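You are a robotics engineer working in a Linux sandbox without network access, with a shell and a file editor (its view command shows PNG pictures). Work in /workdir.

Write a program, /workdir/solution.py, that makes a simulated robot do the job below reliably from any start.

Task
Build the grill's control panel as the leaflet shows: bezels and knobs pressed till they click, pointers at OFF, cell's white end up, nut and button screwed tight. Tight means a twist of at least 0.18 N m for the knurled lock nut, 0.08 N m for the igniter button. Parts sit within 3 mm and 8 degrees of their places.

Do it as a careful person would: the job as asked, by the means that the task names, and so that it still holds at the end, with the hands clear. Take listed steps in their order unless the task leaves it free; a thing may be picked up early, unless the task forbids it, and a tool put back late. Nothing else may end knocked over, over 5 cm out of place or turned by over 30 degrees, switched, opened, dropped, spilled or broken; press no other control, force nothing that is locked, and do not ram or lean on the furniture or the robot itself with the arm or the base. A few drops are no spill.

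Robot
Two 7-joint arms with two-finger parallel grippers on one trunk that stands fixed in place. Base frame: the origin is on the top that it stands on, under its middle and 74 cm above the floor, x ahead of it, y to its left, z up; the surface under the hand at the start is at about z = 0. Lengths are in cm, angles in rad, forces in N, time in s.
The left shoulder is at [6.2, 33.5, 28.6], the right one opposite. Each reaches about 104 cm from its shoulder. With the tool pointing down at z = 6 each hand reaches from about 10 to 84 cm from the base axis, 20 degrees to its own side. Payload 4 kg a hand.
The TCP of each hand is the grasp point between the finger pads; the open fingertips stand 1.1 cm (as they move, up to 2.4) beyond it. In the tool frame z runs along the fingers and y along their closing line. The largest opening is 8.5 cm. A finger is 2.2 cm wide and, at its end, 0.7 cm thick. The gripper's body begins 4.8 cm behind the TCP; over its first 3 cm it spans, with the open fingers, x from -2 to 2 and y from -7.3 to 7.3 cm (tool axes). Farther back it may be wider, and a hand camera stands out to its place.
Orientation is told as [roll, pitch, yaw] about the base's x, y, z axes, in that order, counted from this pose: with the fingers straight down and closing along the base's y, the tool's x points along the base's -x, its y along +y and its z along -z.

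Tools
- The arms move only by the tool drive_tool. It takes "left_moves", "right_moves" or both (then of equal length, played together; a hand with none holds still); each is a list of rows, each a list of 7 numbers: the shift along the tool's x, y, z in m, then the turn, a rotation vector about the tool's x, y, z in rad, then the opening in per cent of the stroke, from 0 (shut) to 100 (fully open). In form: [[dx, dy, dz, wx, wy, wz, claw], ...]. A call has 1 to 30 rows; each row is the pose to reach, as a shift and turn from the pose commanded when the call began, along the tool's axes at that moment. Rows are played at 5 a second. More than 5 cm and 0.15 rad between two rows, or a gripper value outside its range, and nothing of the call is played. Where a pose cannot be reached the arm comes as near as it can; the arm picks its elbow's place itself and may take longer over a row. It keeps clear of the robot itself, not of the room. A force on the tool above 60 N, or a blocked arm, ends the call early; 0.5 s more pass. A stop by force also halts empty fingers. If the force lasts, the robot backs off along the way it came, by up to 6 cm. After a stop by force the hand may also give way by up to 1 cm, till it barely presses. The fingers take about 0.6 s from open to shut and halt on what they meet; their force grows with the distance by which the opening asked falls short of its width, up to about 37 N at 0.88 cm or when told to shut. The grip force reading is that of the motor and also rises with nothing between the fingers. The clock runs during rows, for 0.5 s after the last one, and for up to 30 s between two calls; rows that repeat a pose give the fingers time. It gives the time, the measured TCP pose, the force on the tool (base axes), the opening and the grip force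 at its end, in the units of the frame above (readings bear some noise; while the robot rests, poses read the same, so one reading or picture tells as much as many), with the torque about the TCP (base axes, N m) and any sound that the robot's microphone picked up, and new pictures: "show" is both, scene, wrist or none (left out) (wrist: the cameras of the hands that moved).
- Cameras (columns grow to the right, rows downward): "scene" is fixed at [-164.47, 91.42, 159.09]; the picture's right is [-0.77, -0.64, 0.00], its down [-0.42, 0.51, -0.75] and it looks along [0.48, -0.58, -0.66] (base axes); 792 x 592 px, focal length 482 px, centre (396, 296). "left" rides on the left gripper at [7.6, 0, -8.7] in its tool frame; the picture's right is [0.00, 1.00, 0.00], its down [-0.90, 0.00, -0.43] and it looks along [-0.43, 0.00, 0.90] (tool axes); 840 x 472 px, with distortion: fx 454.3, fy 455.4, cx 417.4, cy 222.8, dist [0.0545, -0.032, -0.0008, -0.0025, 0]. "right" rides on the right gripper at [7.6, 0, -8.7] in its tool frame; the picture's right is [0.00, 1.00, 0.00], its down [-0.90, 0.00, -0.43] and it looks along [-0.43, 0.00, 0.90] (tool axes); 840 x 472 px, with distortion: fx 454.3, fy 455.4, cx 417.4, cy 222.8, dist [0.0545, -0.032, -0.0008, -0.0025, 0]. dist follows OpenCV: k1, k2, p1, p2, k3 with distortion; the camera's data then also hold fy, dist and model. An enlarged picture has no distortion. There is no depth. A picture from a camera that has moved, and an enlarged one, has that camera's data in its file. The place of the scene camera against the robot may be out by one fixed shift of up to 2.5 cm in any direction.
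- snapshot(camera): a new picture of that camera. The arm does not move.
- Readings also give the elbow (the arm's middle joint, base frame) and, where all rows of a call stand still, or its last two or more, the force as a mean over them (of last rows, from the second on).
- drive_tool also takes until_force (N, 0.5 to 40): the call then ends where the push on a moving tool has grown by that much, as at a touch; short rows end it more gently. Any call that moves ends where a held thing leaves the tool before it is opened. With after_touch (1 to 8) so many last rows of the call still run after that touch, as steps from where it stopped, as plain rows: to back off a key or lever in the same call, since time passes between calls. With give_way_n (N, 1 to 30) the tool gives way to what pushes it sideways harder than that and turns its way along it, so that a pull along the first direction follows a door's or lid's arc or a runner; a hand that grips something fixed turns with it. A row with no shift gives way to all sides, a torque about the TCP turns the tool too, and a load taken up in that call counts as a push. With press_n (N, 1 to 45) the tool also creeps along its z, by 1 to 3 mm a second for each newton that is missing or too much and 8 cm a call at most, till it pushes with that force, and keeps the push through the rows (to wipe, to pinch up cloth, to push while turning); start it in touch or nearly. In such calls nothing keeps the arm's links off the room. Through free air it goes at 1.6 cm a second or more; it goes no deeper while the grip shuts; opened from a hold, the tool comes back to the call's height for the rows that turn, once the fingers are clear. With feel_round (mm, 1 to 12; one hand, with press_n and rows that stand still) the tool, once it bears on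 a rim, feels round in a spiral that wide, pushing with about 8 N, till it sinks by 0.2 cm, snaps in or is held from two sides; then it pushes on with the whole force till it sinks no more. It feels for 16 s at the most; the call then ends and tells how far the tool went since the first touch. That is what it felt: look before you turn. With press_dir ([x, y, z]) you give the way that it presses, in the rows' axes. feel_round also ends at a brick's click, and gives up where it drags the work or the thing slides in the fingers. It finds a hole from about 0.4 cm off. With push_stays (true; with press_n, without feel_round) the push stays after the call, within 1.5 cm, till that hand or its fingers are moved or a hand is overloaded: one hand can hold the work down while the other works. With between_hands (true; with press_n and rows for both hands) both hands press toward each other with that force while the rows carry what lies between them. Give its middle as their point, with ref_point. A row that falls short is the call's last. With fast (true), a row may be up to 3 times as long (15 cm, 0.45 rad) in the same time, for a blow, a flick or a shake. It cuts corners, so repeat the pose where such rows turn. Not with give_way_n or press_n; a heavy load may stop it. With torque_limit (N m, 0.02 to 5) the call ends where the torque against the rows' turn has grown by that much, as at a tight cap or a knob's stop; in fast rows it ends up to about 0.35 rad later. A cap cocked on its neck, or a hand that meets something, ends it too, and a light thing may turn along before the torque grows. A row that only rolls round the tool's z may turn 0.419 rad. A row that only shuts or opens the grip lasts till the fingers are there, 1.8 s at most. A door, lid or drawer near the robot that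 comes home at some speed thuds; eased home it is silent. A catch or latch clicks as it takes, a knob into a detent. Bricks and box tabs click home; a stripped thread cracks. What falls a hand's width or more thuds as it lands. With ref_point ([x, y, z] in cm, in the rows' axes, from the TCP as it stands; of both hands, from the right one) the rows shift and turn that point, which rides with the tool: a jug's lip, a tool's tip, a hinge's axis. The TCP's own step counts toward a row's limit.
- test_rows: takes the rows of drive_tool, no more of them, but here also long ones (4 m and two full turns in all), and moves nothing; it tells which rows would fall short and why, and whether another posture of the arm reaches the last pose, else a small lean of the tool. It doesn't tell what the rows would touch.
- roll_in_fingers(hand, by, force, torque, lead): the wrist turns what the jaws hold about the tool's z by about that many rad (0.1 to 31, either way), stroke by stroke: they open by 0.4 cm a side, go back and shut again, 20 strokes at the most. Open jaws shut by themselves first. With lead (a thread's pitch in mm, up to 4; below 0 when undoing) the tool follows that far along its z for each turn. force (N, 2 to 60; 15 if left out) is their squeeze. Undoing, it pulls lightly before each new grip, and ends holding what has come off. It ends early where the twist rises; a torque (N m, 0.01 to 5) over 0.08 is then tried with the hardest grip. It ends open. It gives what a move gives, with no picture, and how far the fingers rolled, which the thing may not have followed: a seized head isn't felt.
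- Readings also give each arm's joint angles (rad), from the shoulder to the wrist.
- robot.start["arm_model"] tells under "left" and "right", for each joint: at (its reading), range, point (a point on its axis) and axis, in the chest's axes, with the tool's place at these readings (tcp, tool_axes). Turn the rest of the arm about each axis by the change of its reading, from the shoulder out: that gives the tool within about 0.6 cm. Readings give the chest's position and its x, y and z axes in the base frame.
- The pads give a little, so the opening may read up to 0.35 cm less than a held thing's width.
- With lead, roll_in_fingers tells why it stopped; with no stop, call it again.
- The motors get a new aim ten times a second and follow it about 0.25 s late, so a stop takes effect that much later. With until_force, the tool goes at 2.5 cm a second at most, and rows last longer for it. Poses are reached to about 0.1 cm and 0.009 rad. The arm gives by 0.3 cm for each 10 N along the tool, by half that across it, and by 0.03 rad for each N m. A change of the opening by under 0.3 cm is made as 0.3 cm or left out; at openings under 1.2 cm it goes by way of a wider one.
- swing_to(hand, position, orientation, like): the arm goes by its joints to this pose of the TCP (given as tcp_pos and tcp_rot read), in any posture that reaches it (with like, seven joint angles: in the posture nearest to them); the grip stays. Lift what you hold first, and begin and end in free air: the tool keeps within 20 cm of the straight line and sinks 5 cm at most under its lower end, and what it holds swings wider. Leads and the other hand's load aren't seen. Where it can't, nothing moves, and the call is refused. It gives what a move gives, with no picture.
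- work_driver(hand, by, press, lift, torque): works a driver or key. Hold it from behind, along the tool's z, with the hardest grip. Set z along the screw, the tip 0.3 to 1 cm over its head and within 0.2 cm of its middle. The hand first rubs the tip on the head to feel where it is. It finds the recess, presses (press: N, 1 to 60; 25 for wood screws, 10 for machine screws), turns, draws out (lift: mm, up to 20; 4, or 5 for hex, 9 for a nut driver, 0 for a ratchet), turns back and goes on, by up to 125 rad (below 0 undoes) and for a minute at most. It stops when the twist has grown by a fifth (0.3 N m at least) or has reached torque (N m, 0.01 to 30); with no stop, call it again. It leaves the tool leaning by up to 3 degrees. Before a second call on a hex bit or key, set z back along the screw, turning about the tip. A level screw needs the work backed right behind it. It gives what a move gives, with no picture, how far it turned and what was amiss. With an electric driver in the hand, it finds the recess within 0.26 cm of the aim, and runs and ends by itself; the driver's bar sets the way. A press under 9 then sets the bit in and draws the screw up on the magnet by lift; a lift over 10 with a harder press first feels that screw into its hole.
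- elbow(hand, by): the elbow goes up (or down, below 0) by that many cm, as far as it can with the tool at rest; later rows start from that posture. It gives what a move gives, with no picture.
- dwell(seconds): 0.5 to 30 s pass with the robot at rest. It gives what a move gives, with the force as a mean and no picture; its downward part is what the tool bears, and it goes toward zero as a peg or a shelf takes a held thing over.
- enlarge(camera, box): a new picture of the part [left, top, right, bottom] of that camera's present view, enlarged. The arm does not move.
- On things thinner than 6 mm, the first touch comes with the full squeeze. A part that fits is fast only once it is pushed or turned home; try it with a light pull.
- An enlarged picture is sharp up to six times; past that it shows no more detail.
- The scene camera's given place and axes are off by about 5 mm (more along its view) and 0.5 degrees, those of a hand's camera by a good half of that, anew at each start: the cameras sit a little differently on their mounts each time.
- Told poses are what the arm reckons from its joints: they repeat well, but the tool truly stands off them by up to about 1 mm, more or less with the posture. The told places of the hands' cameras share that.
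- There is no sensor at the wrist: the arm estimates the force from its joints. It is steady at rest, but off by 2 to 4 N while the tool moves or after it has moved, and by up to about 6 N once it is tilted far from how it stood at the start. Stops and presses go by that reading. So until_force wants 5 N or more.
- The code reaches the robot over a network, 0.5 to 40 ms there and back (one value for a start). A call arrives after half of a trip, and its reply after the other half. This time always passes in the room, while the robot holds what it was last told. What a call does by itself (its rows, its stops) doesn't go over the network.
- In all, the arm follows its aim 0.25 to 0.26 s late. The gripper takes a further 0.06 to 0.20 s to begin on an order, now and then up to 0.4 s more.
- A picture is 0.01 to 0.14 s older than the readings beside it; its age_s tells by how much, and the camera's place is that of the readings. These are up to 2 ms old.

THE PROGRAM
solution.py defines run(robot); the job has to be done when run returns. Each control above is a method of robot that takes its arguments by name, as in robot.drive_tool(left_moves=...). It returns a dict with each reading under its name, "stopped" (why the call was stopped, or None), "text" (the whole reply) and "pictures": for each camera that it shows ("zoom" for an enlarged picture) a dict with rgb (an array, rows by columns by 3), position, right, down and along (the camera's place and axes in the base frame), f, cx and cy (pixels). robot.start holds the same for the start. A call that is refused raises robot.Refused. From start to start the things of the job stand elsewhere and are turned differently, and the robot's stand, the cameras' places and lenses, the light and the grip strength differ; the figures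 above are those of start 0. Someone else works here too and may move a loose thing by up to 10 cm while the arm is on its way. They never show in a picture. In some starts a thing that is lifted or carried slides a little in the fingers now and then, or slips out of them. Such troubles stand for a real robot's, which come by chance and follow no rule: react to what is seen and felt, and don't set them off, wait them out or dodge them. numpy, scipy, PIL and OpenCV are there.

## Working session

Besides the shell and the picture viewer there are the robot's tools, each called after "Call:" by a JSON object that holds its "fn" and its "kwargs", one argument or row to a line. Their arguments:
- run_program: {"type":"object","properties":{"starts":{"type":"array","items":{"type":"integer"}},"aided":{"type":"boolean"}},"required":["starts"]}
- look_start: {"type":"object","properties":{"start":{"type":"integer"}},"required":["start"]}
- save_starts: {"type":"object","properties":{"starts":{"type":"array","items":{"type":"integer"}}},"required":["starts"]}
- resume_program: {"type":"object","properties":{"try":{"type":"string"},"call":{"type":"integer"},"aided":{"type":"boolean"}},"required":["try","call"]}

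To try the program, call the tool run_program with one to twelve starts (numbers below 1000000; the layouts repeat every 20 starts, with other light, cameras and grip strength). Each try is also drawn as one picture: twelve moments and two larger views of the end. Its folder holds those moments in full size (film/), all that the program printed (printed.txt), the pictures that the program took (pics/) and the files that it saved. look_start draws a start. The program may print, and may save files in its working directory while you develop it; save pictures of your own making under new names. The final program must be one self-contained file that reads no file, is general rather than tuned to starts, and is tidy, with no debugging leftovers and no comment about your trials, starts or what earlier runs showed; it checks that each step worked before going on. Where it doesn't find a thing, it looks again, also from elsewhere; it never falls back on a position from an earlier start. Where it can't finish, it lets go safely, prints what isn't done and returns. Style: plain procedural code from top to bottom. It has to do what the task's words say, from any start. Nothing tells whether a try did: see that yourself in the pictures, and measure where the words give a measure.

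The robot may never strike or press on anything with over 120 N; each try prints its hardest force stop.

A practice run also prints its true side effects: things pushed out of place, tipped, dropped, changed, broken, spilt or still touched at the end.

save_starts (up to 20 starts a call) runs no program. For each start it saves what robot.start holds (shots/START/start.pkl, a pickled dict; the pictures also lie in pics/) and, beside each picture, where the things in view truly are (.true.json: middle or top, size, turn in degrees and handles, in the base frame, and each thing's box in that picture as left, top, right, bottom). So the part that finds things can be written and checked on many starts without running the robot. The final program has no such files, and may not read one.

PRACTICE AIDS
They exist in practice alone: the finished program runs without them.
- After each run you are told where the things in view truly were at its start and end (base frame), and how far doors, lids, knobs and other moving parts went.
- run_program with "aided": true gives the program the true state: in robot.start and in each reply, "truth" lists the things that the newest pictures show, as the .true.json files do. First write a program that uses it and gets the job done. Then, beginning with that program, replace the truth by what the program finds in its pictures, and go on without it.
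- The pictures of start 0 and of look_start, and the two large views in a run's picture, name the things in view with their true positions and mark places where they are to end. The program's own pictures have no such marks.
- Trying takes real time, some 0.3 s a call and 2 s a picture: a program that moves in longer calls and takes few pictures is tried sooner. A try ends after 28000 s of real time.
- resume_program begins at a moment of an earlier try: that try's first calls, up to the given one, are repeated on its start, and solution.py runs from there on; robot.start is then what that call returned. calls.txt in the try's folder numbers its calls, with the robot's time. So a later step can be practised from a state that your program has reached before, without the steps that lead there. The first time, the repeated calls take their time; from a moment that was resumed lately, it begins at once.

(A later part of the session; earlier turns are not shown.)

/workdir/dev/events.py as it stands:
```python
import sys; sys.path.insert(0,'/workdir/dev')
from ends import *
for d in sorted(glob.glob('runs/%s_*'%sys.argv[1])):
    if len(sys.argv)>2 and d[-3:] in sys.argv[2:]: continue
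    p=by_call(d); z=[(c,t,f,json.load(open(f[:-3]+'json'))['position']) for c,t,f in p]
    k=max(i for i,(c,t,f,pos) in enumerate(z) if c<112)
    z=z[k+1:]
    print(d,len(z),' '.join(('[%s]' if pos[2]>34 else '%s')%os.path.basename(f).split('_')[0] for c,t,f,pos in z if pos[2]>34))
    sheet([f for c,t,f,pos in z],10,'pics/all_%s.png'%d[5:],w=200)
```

View /workdir/runs/043_start120/film.png

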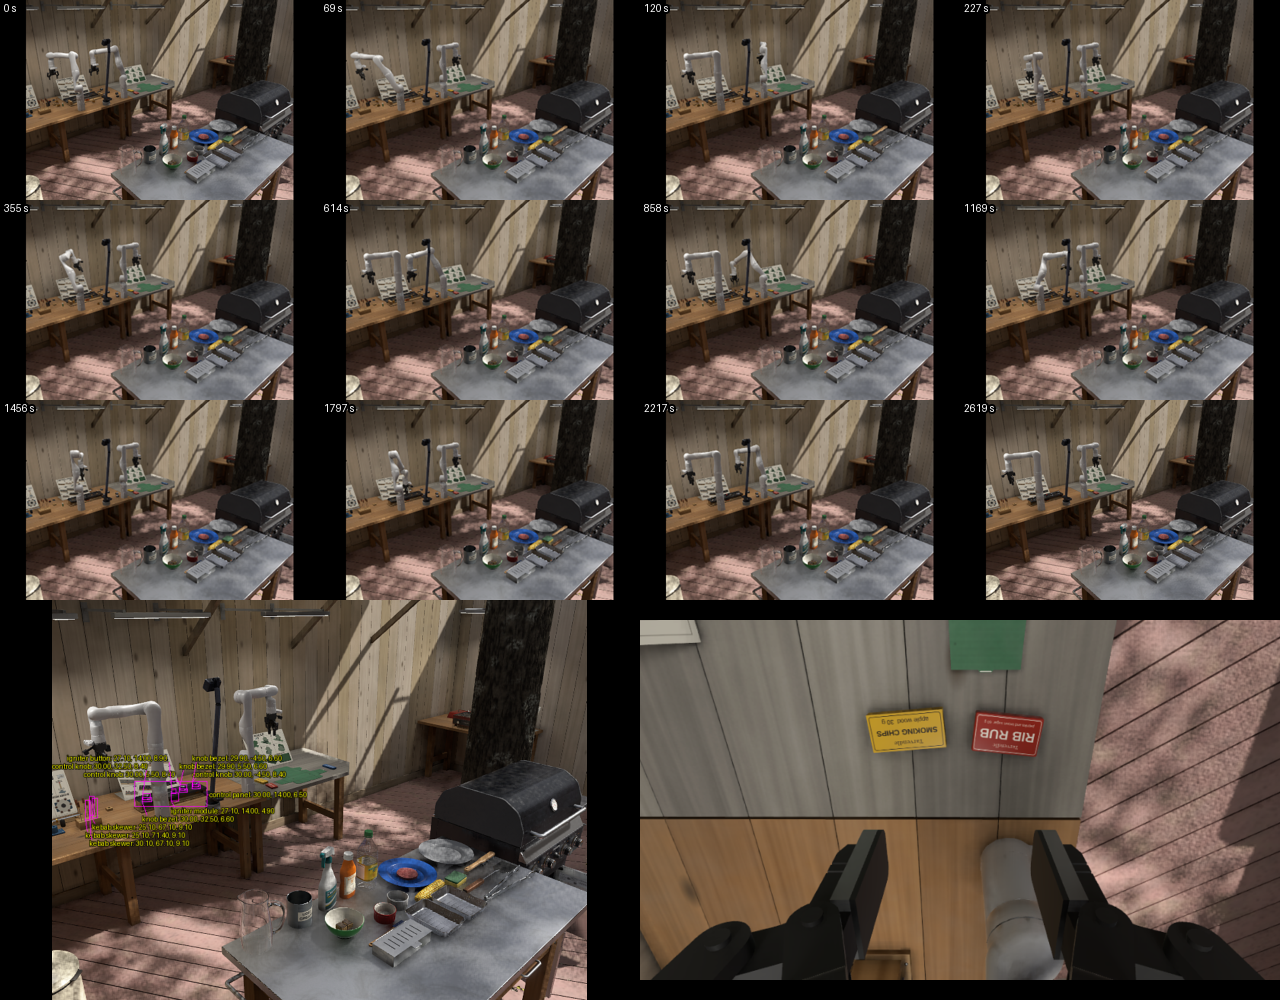

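Call:
{"fn": "resume_program", "kwargs": {
  "try": "043_start120",
  "call": 1368,
  "aided": true
}}

```text
start 120: the program ran to its end; ended at 2629 s after 11 calls; force stops 0; side effects: none; picture: runs/044_start120/film.png
truly, at the start (base frame, cm): control panel middle [44.8, 14.2, 1.7], turned -91.0 degrees; gas valve middle [34.7, 52.0, 3.2], turned 19.0 degrees; gas valve middle [50.4, 48.2, 3.2], turned -5.0 degrees; gas valve middle [18.3, 10.2, 3.2], turned -55.0 degrees; igniter module middle [45.6, 60.6, 3.7], turned -57.0 degrees; igniter cell middle [32.1, 46.3, 2.5], turned -71.0 degrees; control knob middle [13.0, -26.5, 1.6], turned -3.0 degrees; knob bezel middle [33.2, -17.0, 0.7], turned -22.0 degrees; control knob middle [23.3, -31.9, 1.6], turned -48.0 degrees; knob bezel middle [47.4, -16.0, 0.7], turned 174.0 degrees; control knob middle [37.1, -25.6, 1.6], turned 62.0 degrees; knob bezel middle [65.5, -10.8, 0.7], turned 107.0 degrees; control knob middle [54.6, -24.3, 1.6], turned 93.0 degrees; knurled lock nut middle [61.3, 47.4, 0.5], turned 168.0 degrees; igniter button middle [58.4, 53.8, 1.3], turned 147.0 degrees; kebab skewer middle [30.1, 67.1, 9.1], turned -90.0 degrees
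truly, at the end (base frame, cm): control panel middle [30.0, 14.0, 6.5], turned -90.0 degrees; igniter module middle [27.1, 14.0, 4.9], turned 90.0 degrees; knob bezel middle [30.0, 22.5, 6.6], turned 153.0 degrees; control knob middle [30.0, -4.5, 8.4], turned -88.0 degrees; knob bezel middle [30.0, 32.5, 6.6], turned 38.0 degrees; control knob middle [30.0, 5.5, 8.4], turned -89.0 degrees; knob bezel middle [29.9, 5.5, 6.6], turned -127.0 degrees; control knob middle [30.0, 22.6, 8.4], turned -88.0 degrees; knob bezel middle [29.9, -4.5, 6.6], turned 167.0 degrees; control knob middle [30.0, 32.5, 8.4], turned -91.0 degrees; knurled lock nut middle [27.1, 14.0, 6.8], turned 98.0 degrees; igniter button middle [27.1, 14.0, 8.9], turned 88.0 degrees; leaflet middle [62.1, 17.6, 13.3], turned -89.0 degrees; rub tin middle [7.5, -55.5, 0.8], turned -6.0 degrees; smoking chips carton middle [21.5, -56.0, 0.8], turned 5.0 degrees; kebab skewer middle [30.1, 67.1, 9.1], turned -90.0 degrees
control knob [30.0, -4.5, 8.4] yaw -88.0 tilt 0
control knob [30.0, 5.5, 8.4] yaw -89.0 tilt 0
control knob [30.0, 22.6, 8.4] yaw -88.0 tilt 0
control knob [30.0, 32.5, 8.4] yaw -91.0 tilt 0
control panel [30.0, 14.0, 6.5] yaw -90.0 tilt 0
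gas valve [31.2, 32.5, 5.2] yaw -90.0 tilt 0
igniter button [27.1, 14.0, 8.9] yaw 88.0 tilt 0
igniter module [27.1, 14.0, 4.9] yaw 90.0 tilt 0
knob bezel [29.9, -4.5, 6.6] yaw 167.0 tilt 0
knob bezel [29.9, 5.5, 6.6] yaw -127.0 tilt 0
knob bezel [30.0, 22.5, 6.6] yaw 153.0 tilt 0
knob bezel [30.0, 32.5, 6.6] yaw 38.0 tilt 0
knurled lock nut [27.1, 14.0, 6.8] yaw 98.0 tilt 0
```

```bash
cd /workdir && cp bak/solution_041_final.py solution.py && md5sum solution.py
```

```text
3bac202aee7b7fcd1701c35ba3dd956c  solution.py
```

Call:
{"fn": "run_program", "kwargs": {
  "starts": [122,123,124,125,127]
}}

```text
start 122: the program ran to its end; ended at 1440 s after 859 calls; force stops 0; side effects: none; picture: runs/045_start122/film.png
truly, at the start (base frame, cm): control panel middle [45.2, -26.0, 1.7], turned -90.0 degrees; gas valve middle [10.3, 7.1, 3.2], turned 71.0 degrees; gas valve middle [21.6, 4.7, 3.2], turned 178.0 degrees; gas valve middle [58.4, 16.5, 3.2], turned -162.0 degrees; gas valve middle [7.7, -11.5, 3.2], turned 142.0 degrees; igniter module middle [47.5, 6.0, 3.7], turned -118.0 degrees; igniter cell middle [35.8, 16.2, 2.5], turned -94.0 degrees; knob bezel middle [7.9, -45.7, 0.7], turned -8.0 degrees; control knob middle [12.4, -72.1, 1.6], turned -126.0 degrees; knob bezel middle [27.7, -60.8, 0.7], turned -63.0 degrees; control knob middle [22.0, -72.2, 1.6], turned -123.0 degrees; knob bezel middle [37.5, -60.0, 0.7], turned 3.0 degrees; control knob middle [36.4, -67.2, 1.6], turned 174.0 degrees; knob bezel middle [48.4, -54.9, 0.7], turned -93.0 degrees; control knob middle [58.5, -64.8, 1.6], turned -26.0 degrees; knurled lock nut middle [59.1, 7.8, 0.5], turned -17.0 degrees
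truly, at the end (base frame, cm): control panel middle [30.0, -26.0, 6.5], turned -90.0 degrees; gas valve middle [31.2, -34.5, 5.2], turned -90.0 degrees; gas valve middle [31.2, -7.5, 5.2], turned -90.0 degrees; gas valve middle [31.2, -17.5, 5.2], turned -90.0 degrees; igniter module middle [27.1, -26.0, 4.9], turned 88.0 degrees; knob bezel middle [30.0, -44.5, 6.6], turned 54.0 degrees; control knob middle [30.0, -17.5, 8.4], turned -91.0 degrees; knob bezel middle [30.0, -34.5, 6.6], turned 86.0 degrees; control knob middle [30.0, -34.5, 8.4], turned -90.0 degrees; knob bezel middle [30.0, -17.5, 6.6], turned 79.0 degrees; control knob middle [30.0, -44.5, 8.4], turned -89.0 degrees; knurled lock nut middle [27.1, -26.0, 6.8], turned -66.0 degrees; igniter button middle [27.1, -26.0, 8.9], turned 80.0 degrees; kebab skewer middle [30.1, 35.9, 9.1], turned -90.0 degrees; kebab skewer middle [25.1, 31.4, 9.1], turned -90.0 degrees; kebab skewer middle [30.1, 31.6, 9.1], turned -90.0 degrees

start 123: the program ran to its end; ended at 1351 s after 797 calls; force stops 0; side effects: none; picture: runs/045_start123/film.png
truly, at the start (base frame, cm): control panel middle [44.7, -6.0, 1.7], turned -88.0 degrees; gas valve middle [42.5, 24.6, 3.2], turned 66.0 degrees; gas valve middle [15.3, 4.8, 3.2], turned 111.0 degrees; igniter module middle [51.3, 25.6, 3.7], turned 87.0 degrees; igniter cell middle [55.1, 38.8, 2.5], turned -119.0 degrees; control knob middle [14.6, -44.6, 1.6], turned -149.0 degrees; knob bezel middle [32.1, -40.8, 0.7], turned -61.0 degrees; control knob middle [29.1, -52.5, 1.6], turned -125.0 degrees; knob bezel middle [44.3, -36.8, 0.7], turned -87.0 degrees; control knob middle [42.1, -52.1, 1.6], turned -106.0 degrees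; knob bezel middle [64.8, -36.7, 0.7], turned 25.0 degrees; control knob middle [50.9, -47.4, 1.6], turned -57.0 degrees; knurled lock nut middle [57.8, 26.8, 0.5], turned 165.0 degrees; igniter button middle [38.0, 40.9, 1.3], turned 174.0 degrees; leaflet middle [63.9, -5.8, 13.3], turned -88.0 degrees
truly, at the end (base frame, cm): control panel middle [30.0, -6.0, 6.5], turned -90.0 degrees; gas valve middle [31.2, -24.5, 5.2], turned -90.0 degrees; gas valve middle [31.2, -14.5, 5.2], turned -90.0 degrees; knob bezel middle [30.0, -24.5, 6.6], turned -144.0 degrees; control knob middle [30.0, -24.5, 8.4], turned -88.0 degrees; control knob middle [30.0, -14.5, 8.4], turned -90.0 degrees; control knob middle [30.0, 12.5, 8.4], turned -89.0 degrees; knob bezel middle [30.0, -14.5, 6.6], turned 115.0 degrees; control knob middle [30.0, 2.5, 8.4], turned -88.0 degrees; rub tin middle [7.5, -75.5, 0.8], turned -6.0 degrees; smoking chips carton middle [21.5, -76.0, 0.8], turned 5.0 degrees

start 124: the program ran to its end; ended at 1412 s after 845 calls; force stops 0; side effects: none; picture: runs/045_start124/film.png
truly, at the start (base frame, cm): control panel middle [44.2, -1.9, 1.7], turned -91.0 degrees; gas valve middle [33.7, 46.5, 3.2], turned -55.0 degrees; gas valve middle [11.8, 17.0, 3.2], turned -165.0 degrees; gas valve middle [41.5, 30.8, 3.2], turned 68.0 degrees; igniter module middle [62.6, 45.4, 3.7], turned -33.0 degrees; igniter cell middle [35.0, 53.3, 2.5], turned -27.0 degrees; knob bezel middle [17.5, -30.7, 0.7], turned -94.0 degrees; knob bezel middle [29.1, -34.5, 0.7], turned -67.0 degrees; control knob middle [32.4, -42.9, 1.6], turned -149.0 degrees; knob bezel middle [41.2, -31.2, 0.7], turned -87.0 degrees; control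 knob middle [42.1, -40.0, 1.6], turned 91.0 degrees; knob bezel middle [53.8, -31.8, 0.7], turned -88.0 degrees; control knob middle [54.0, -48.2, 1.6], turned 76.0 degrees; knurled lock nut middle [52.8, 30.7, 0.5], turned -33.0 degrees; igniter button middle [45.2, 48.1, 1.3], turned 106.0 degrees; kebab skewer middle [30.1, 52.1, 9.1], turned -90.0 degrees
truly, at the end (base frame, cm): control panel middle [30.0, -1.0, 6.5], turned -90.0 degrees; gas valve middle [31.2, -19.4, 5.2], turned -90.0 degrees; gas valve middle [31.2, 7.5, 5.2], turned -90.0 degrees; gas valve middle [31.2, 17.6, 5.2], turned -90.0 degrees; gas valve middle [31.2, -9.5, 5.2], turned -90.0 degrees; knob bezel middle [30.0, -9.5, 6.6], turned -79.0 degrees; control knob middle [30.0, -19.4, 8.4], turned -90.0 degrees; knob bezel middle [30.0, -19.5, 6.6], turned -23.0 degrees; control knob middle [30.0, 7.5, 8.4], turned -89.0 degrees; knob bezel middle [30.0, 17.5, 6.6], turned -43.0 degrees; knob bezel middle [30.0, 7.5, 6.6], turned -46.0 degrees; control knob middle [30.0, -9.5, 8.4], turned -91.0 degrees; knurled lock nut middle [27.1, -1.0, 6.8], turned -108.0 degrees; igniter button middle [27.1, -1.0, 8.9], turned 34.0 degrees; kebab skewer middle [25.1, 61.1, 9.1], turned -90.0 degrees; kebab skewer middle [25.1, 56.4, 9.1], turned -90.0 degrees

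start 125: the program ran to its end; ended at 1437 s after 841 calls; force stops 0; side effects: none; picture: runs/045_start125/film.png
truly, at the start (base frame, cm): control panel middle [45.4, 5.0, 1.7], turned -88.0 degrees; gas valve middle [11.2, 45.7, 3.2], turned 14.0 degrees; gas valve middle [29.7, 36.3, 3.2], turned -156.0 degrees; gas valve middle [17.7, 39.3, 3.2], turned 167.0 degrees; gas valve middle [7.7, 19.1, 3.2], turned -45.0 degrees; igniter module middle [15.1, 14.6, 3.7], turned 169.0 degrees; igniter cell middle [26.6, 41.9, 2.5], turned 66.0 degrees; knob bezel middle [5.7, -16.6, 0.7], turned -118.0 degrees; knob bezel middle [23.0, -26.7, 0.7], turned -113.0 degrees; control knob middle [35.3, -35.9, 1.6], turned -28.0 degrees; knob bezel middle [42.8, -26.4, 0.7], turned 165.0 degrees; control knob middle [36.7, -43.7, 1.6], turned 54.0 degrees; knob bezel middle [59.5, -27.3, 0.7], turned -88.0 degrees; control knob middle [55.2, -45.3, 1.6], turned 86.0 degrees; knurled lock nut middle [58.8, 33.0, 0.5], turned 49.0 degrees; igniter button middle [57.1, 51.5, 1.3], turned -27.0 degrees
truly, at the end (base frame, cm): control panel middle [30.0, 4.0, 6.5], turned -90.0 degrees; gas valve middle [31.2, -4.5, 5.2], turned -90.0 degrees; gas valve middle [31.2, -14.5, 5.2], turned -90.0 degrees; knob bezel middle [30.0, -4.5, 6.6], turned -73.0 degrees; control knob middle [30.0, -14.4, 8.4], turned -89.0 degrees; knob bezel middle [30.0, -14.5, 6.6], turned -129.0 degrees; control knob middle [30.0, 22.5, 8.4], turned -90.0 degrees; knob bezel middle [30.0, 12.5, 6.6], turned -28.0 degrees; control knob middle [30.0, -4.5, 8.4], turned -89.0 degrees; knurled lock nut middle [27.1, 4.0, 6.8], turned -13.0 degrees; igniter button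 middle [27.1, 4.0, 8.9], turned -101.0 degrees; kebab skewer middle [25.1, 61.4, 9.1], turned -90.0 degrees; kebab skewer middle [25.1, 66.1, 9.1], turned -90.0 degrees; kebab skewer middle [25.1, 57.1, 9.1], turned -90.0 degrees; kebab skewer middle [30.1, 61.6, 9.1], turned -90.0 degrees; kebab skewer middle [30.1, 65.9, 9.1], turned -90.0 degrees

start 127: the program ran to its end; ended at 1495 s after 872 calls; force stops 0; side effects: none; picture: runs/045_start127/film.png
truly, at the start (base frame, cm): control panel middle [45.3, -6.4, 1.7], turned -91.0 degrees; gas valve middle [43.4, 28.4, 3.2], turned -147.0 degrees; gas valve middle [68.8, 26.8, 3.2], turned -111.0 degrees; gas valve middle [18.4, 41.4, 3.2], turned 97.0 degrees; gas valve middle [20.0, 29.9, 3.2], turned -170.0 degrees; igniter module middle [63.1, 18.8, 3.7], turned 147.0 degrees; igniter cell middle [38.4, 29.4, 2.5], turned 57.0 degrees; knob bezel middle [21.7, -43.1, 0.7], turned 58.0 degrees; knob bezel middle [34.2, -37.1, 0.7], turned -103.0 degrees; control knob middle [34.9, -47.4, 1.6], turned -121.0 degrees; knob bezel middle [42.6, -35.6, 0.7], turned 102.0 degrees; control knob middle [42.6, -44.5, 1.6], turned 22.0 degrees; knob bezel middle [59.5, -34.6, 0.7], turned 97.0 degrees; control knob middle [59.1, -42.6, 1.6], turned -156.0 degrees; knurled lock nut middle [47.3, 40.4, 0.5], turned -117.0 degrees; igniter button middle [63.2, 32.4, 1.3], turned -113.0 degrees
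truly, at the end (base frame, cm): control panel middle [30.0, -6.0, 6.5], turned -90.0 degrees; gas valve middle [31.2, -14.5, 5.2], turned -90.0 degrees; gas valve middle [31.2, 2.5, 5.2], turned -90.0 degrees; knob bezel middle [30.0, -24.5, 6.6], turned 118.0 degrees; control knob middle [30.0, -24.6, 8.4], turned -90.0 degrees; control knob middle [30.0, -14.5, 8.4], turned -90.0 degrees; knob bezel middle [30.0, -14.5, 6.6], turned 157.0 degrees; knurled lock nut middle [27.1, -6.0, 6.8], turned 174.0 degrees; igniter button middle [27.1, -6.0, 8.9], turned -169.0 degrees; kebab skewer middle [25.1, 56.1, 9.1], turned -90.0 degrees; kebab skewer middle [25.1, 51.4, 9.1], turned -90.0 degrees; kebab skewer middle [30.1, 55.9, 9.1], turned -90.0 degrees; kebab skewer middle [25.1, 47.1, 9.1], turned -90.0 degrees; kebab skewer middle [30.1, 51.6, 9.1], turned -90.0 degrees; kebab skewer middle [30.1, 47.1, 9.1], turned -90.0 degrees; rub tin middle [7.5, -75.5, 0.8], turned -6.0 degrees
```

```bash
cd /workdir && python3 dev/ends.py 045 && python3 dev/events.py 045
```

```text
runs/045_start122 9 9 6
runs/045_start123 9 9 6
runs/045_start124 9 9 8
runs/045_start125 9 9 8
runs/045_start127 9 9 6
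runs/045_start122 62 [583] [586] [588] [590] [592] [594]
runs/045_start123 59 [689]
runs/045_start124 62 [578]
runs/045_start125 60 
runs/045_start127 64 [635]
```

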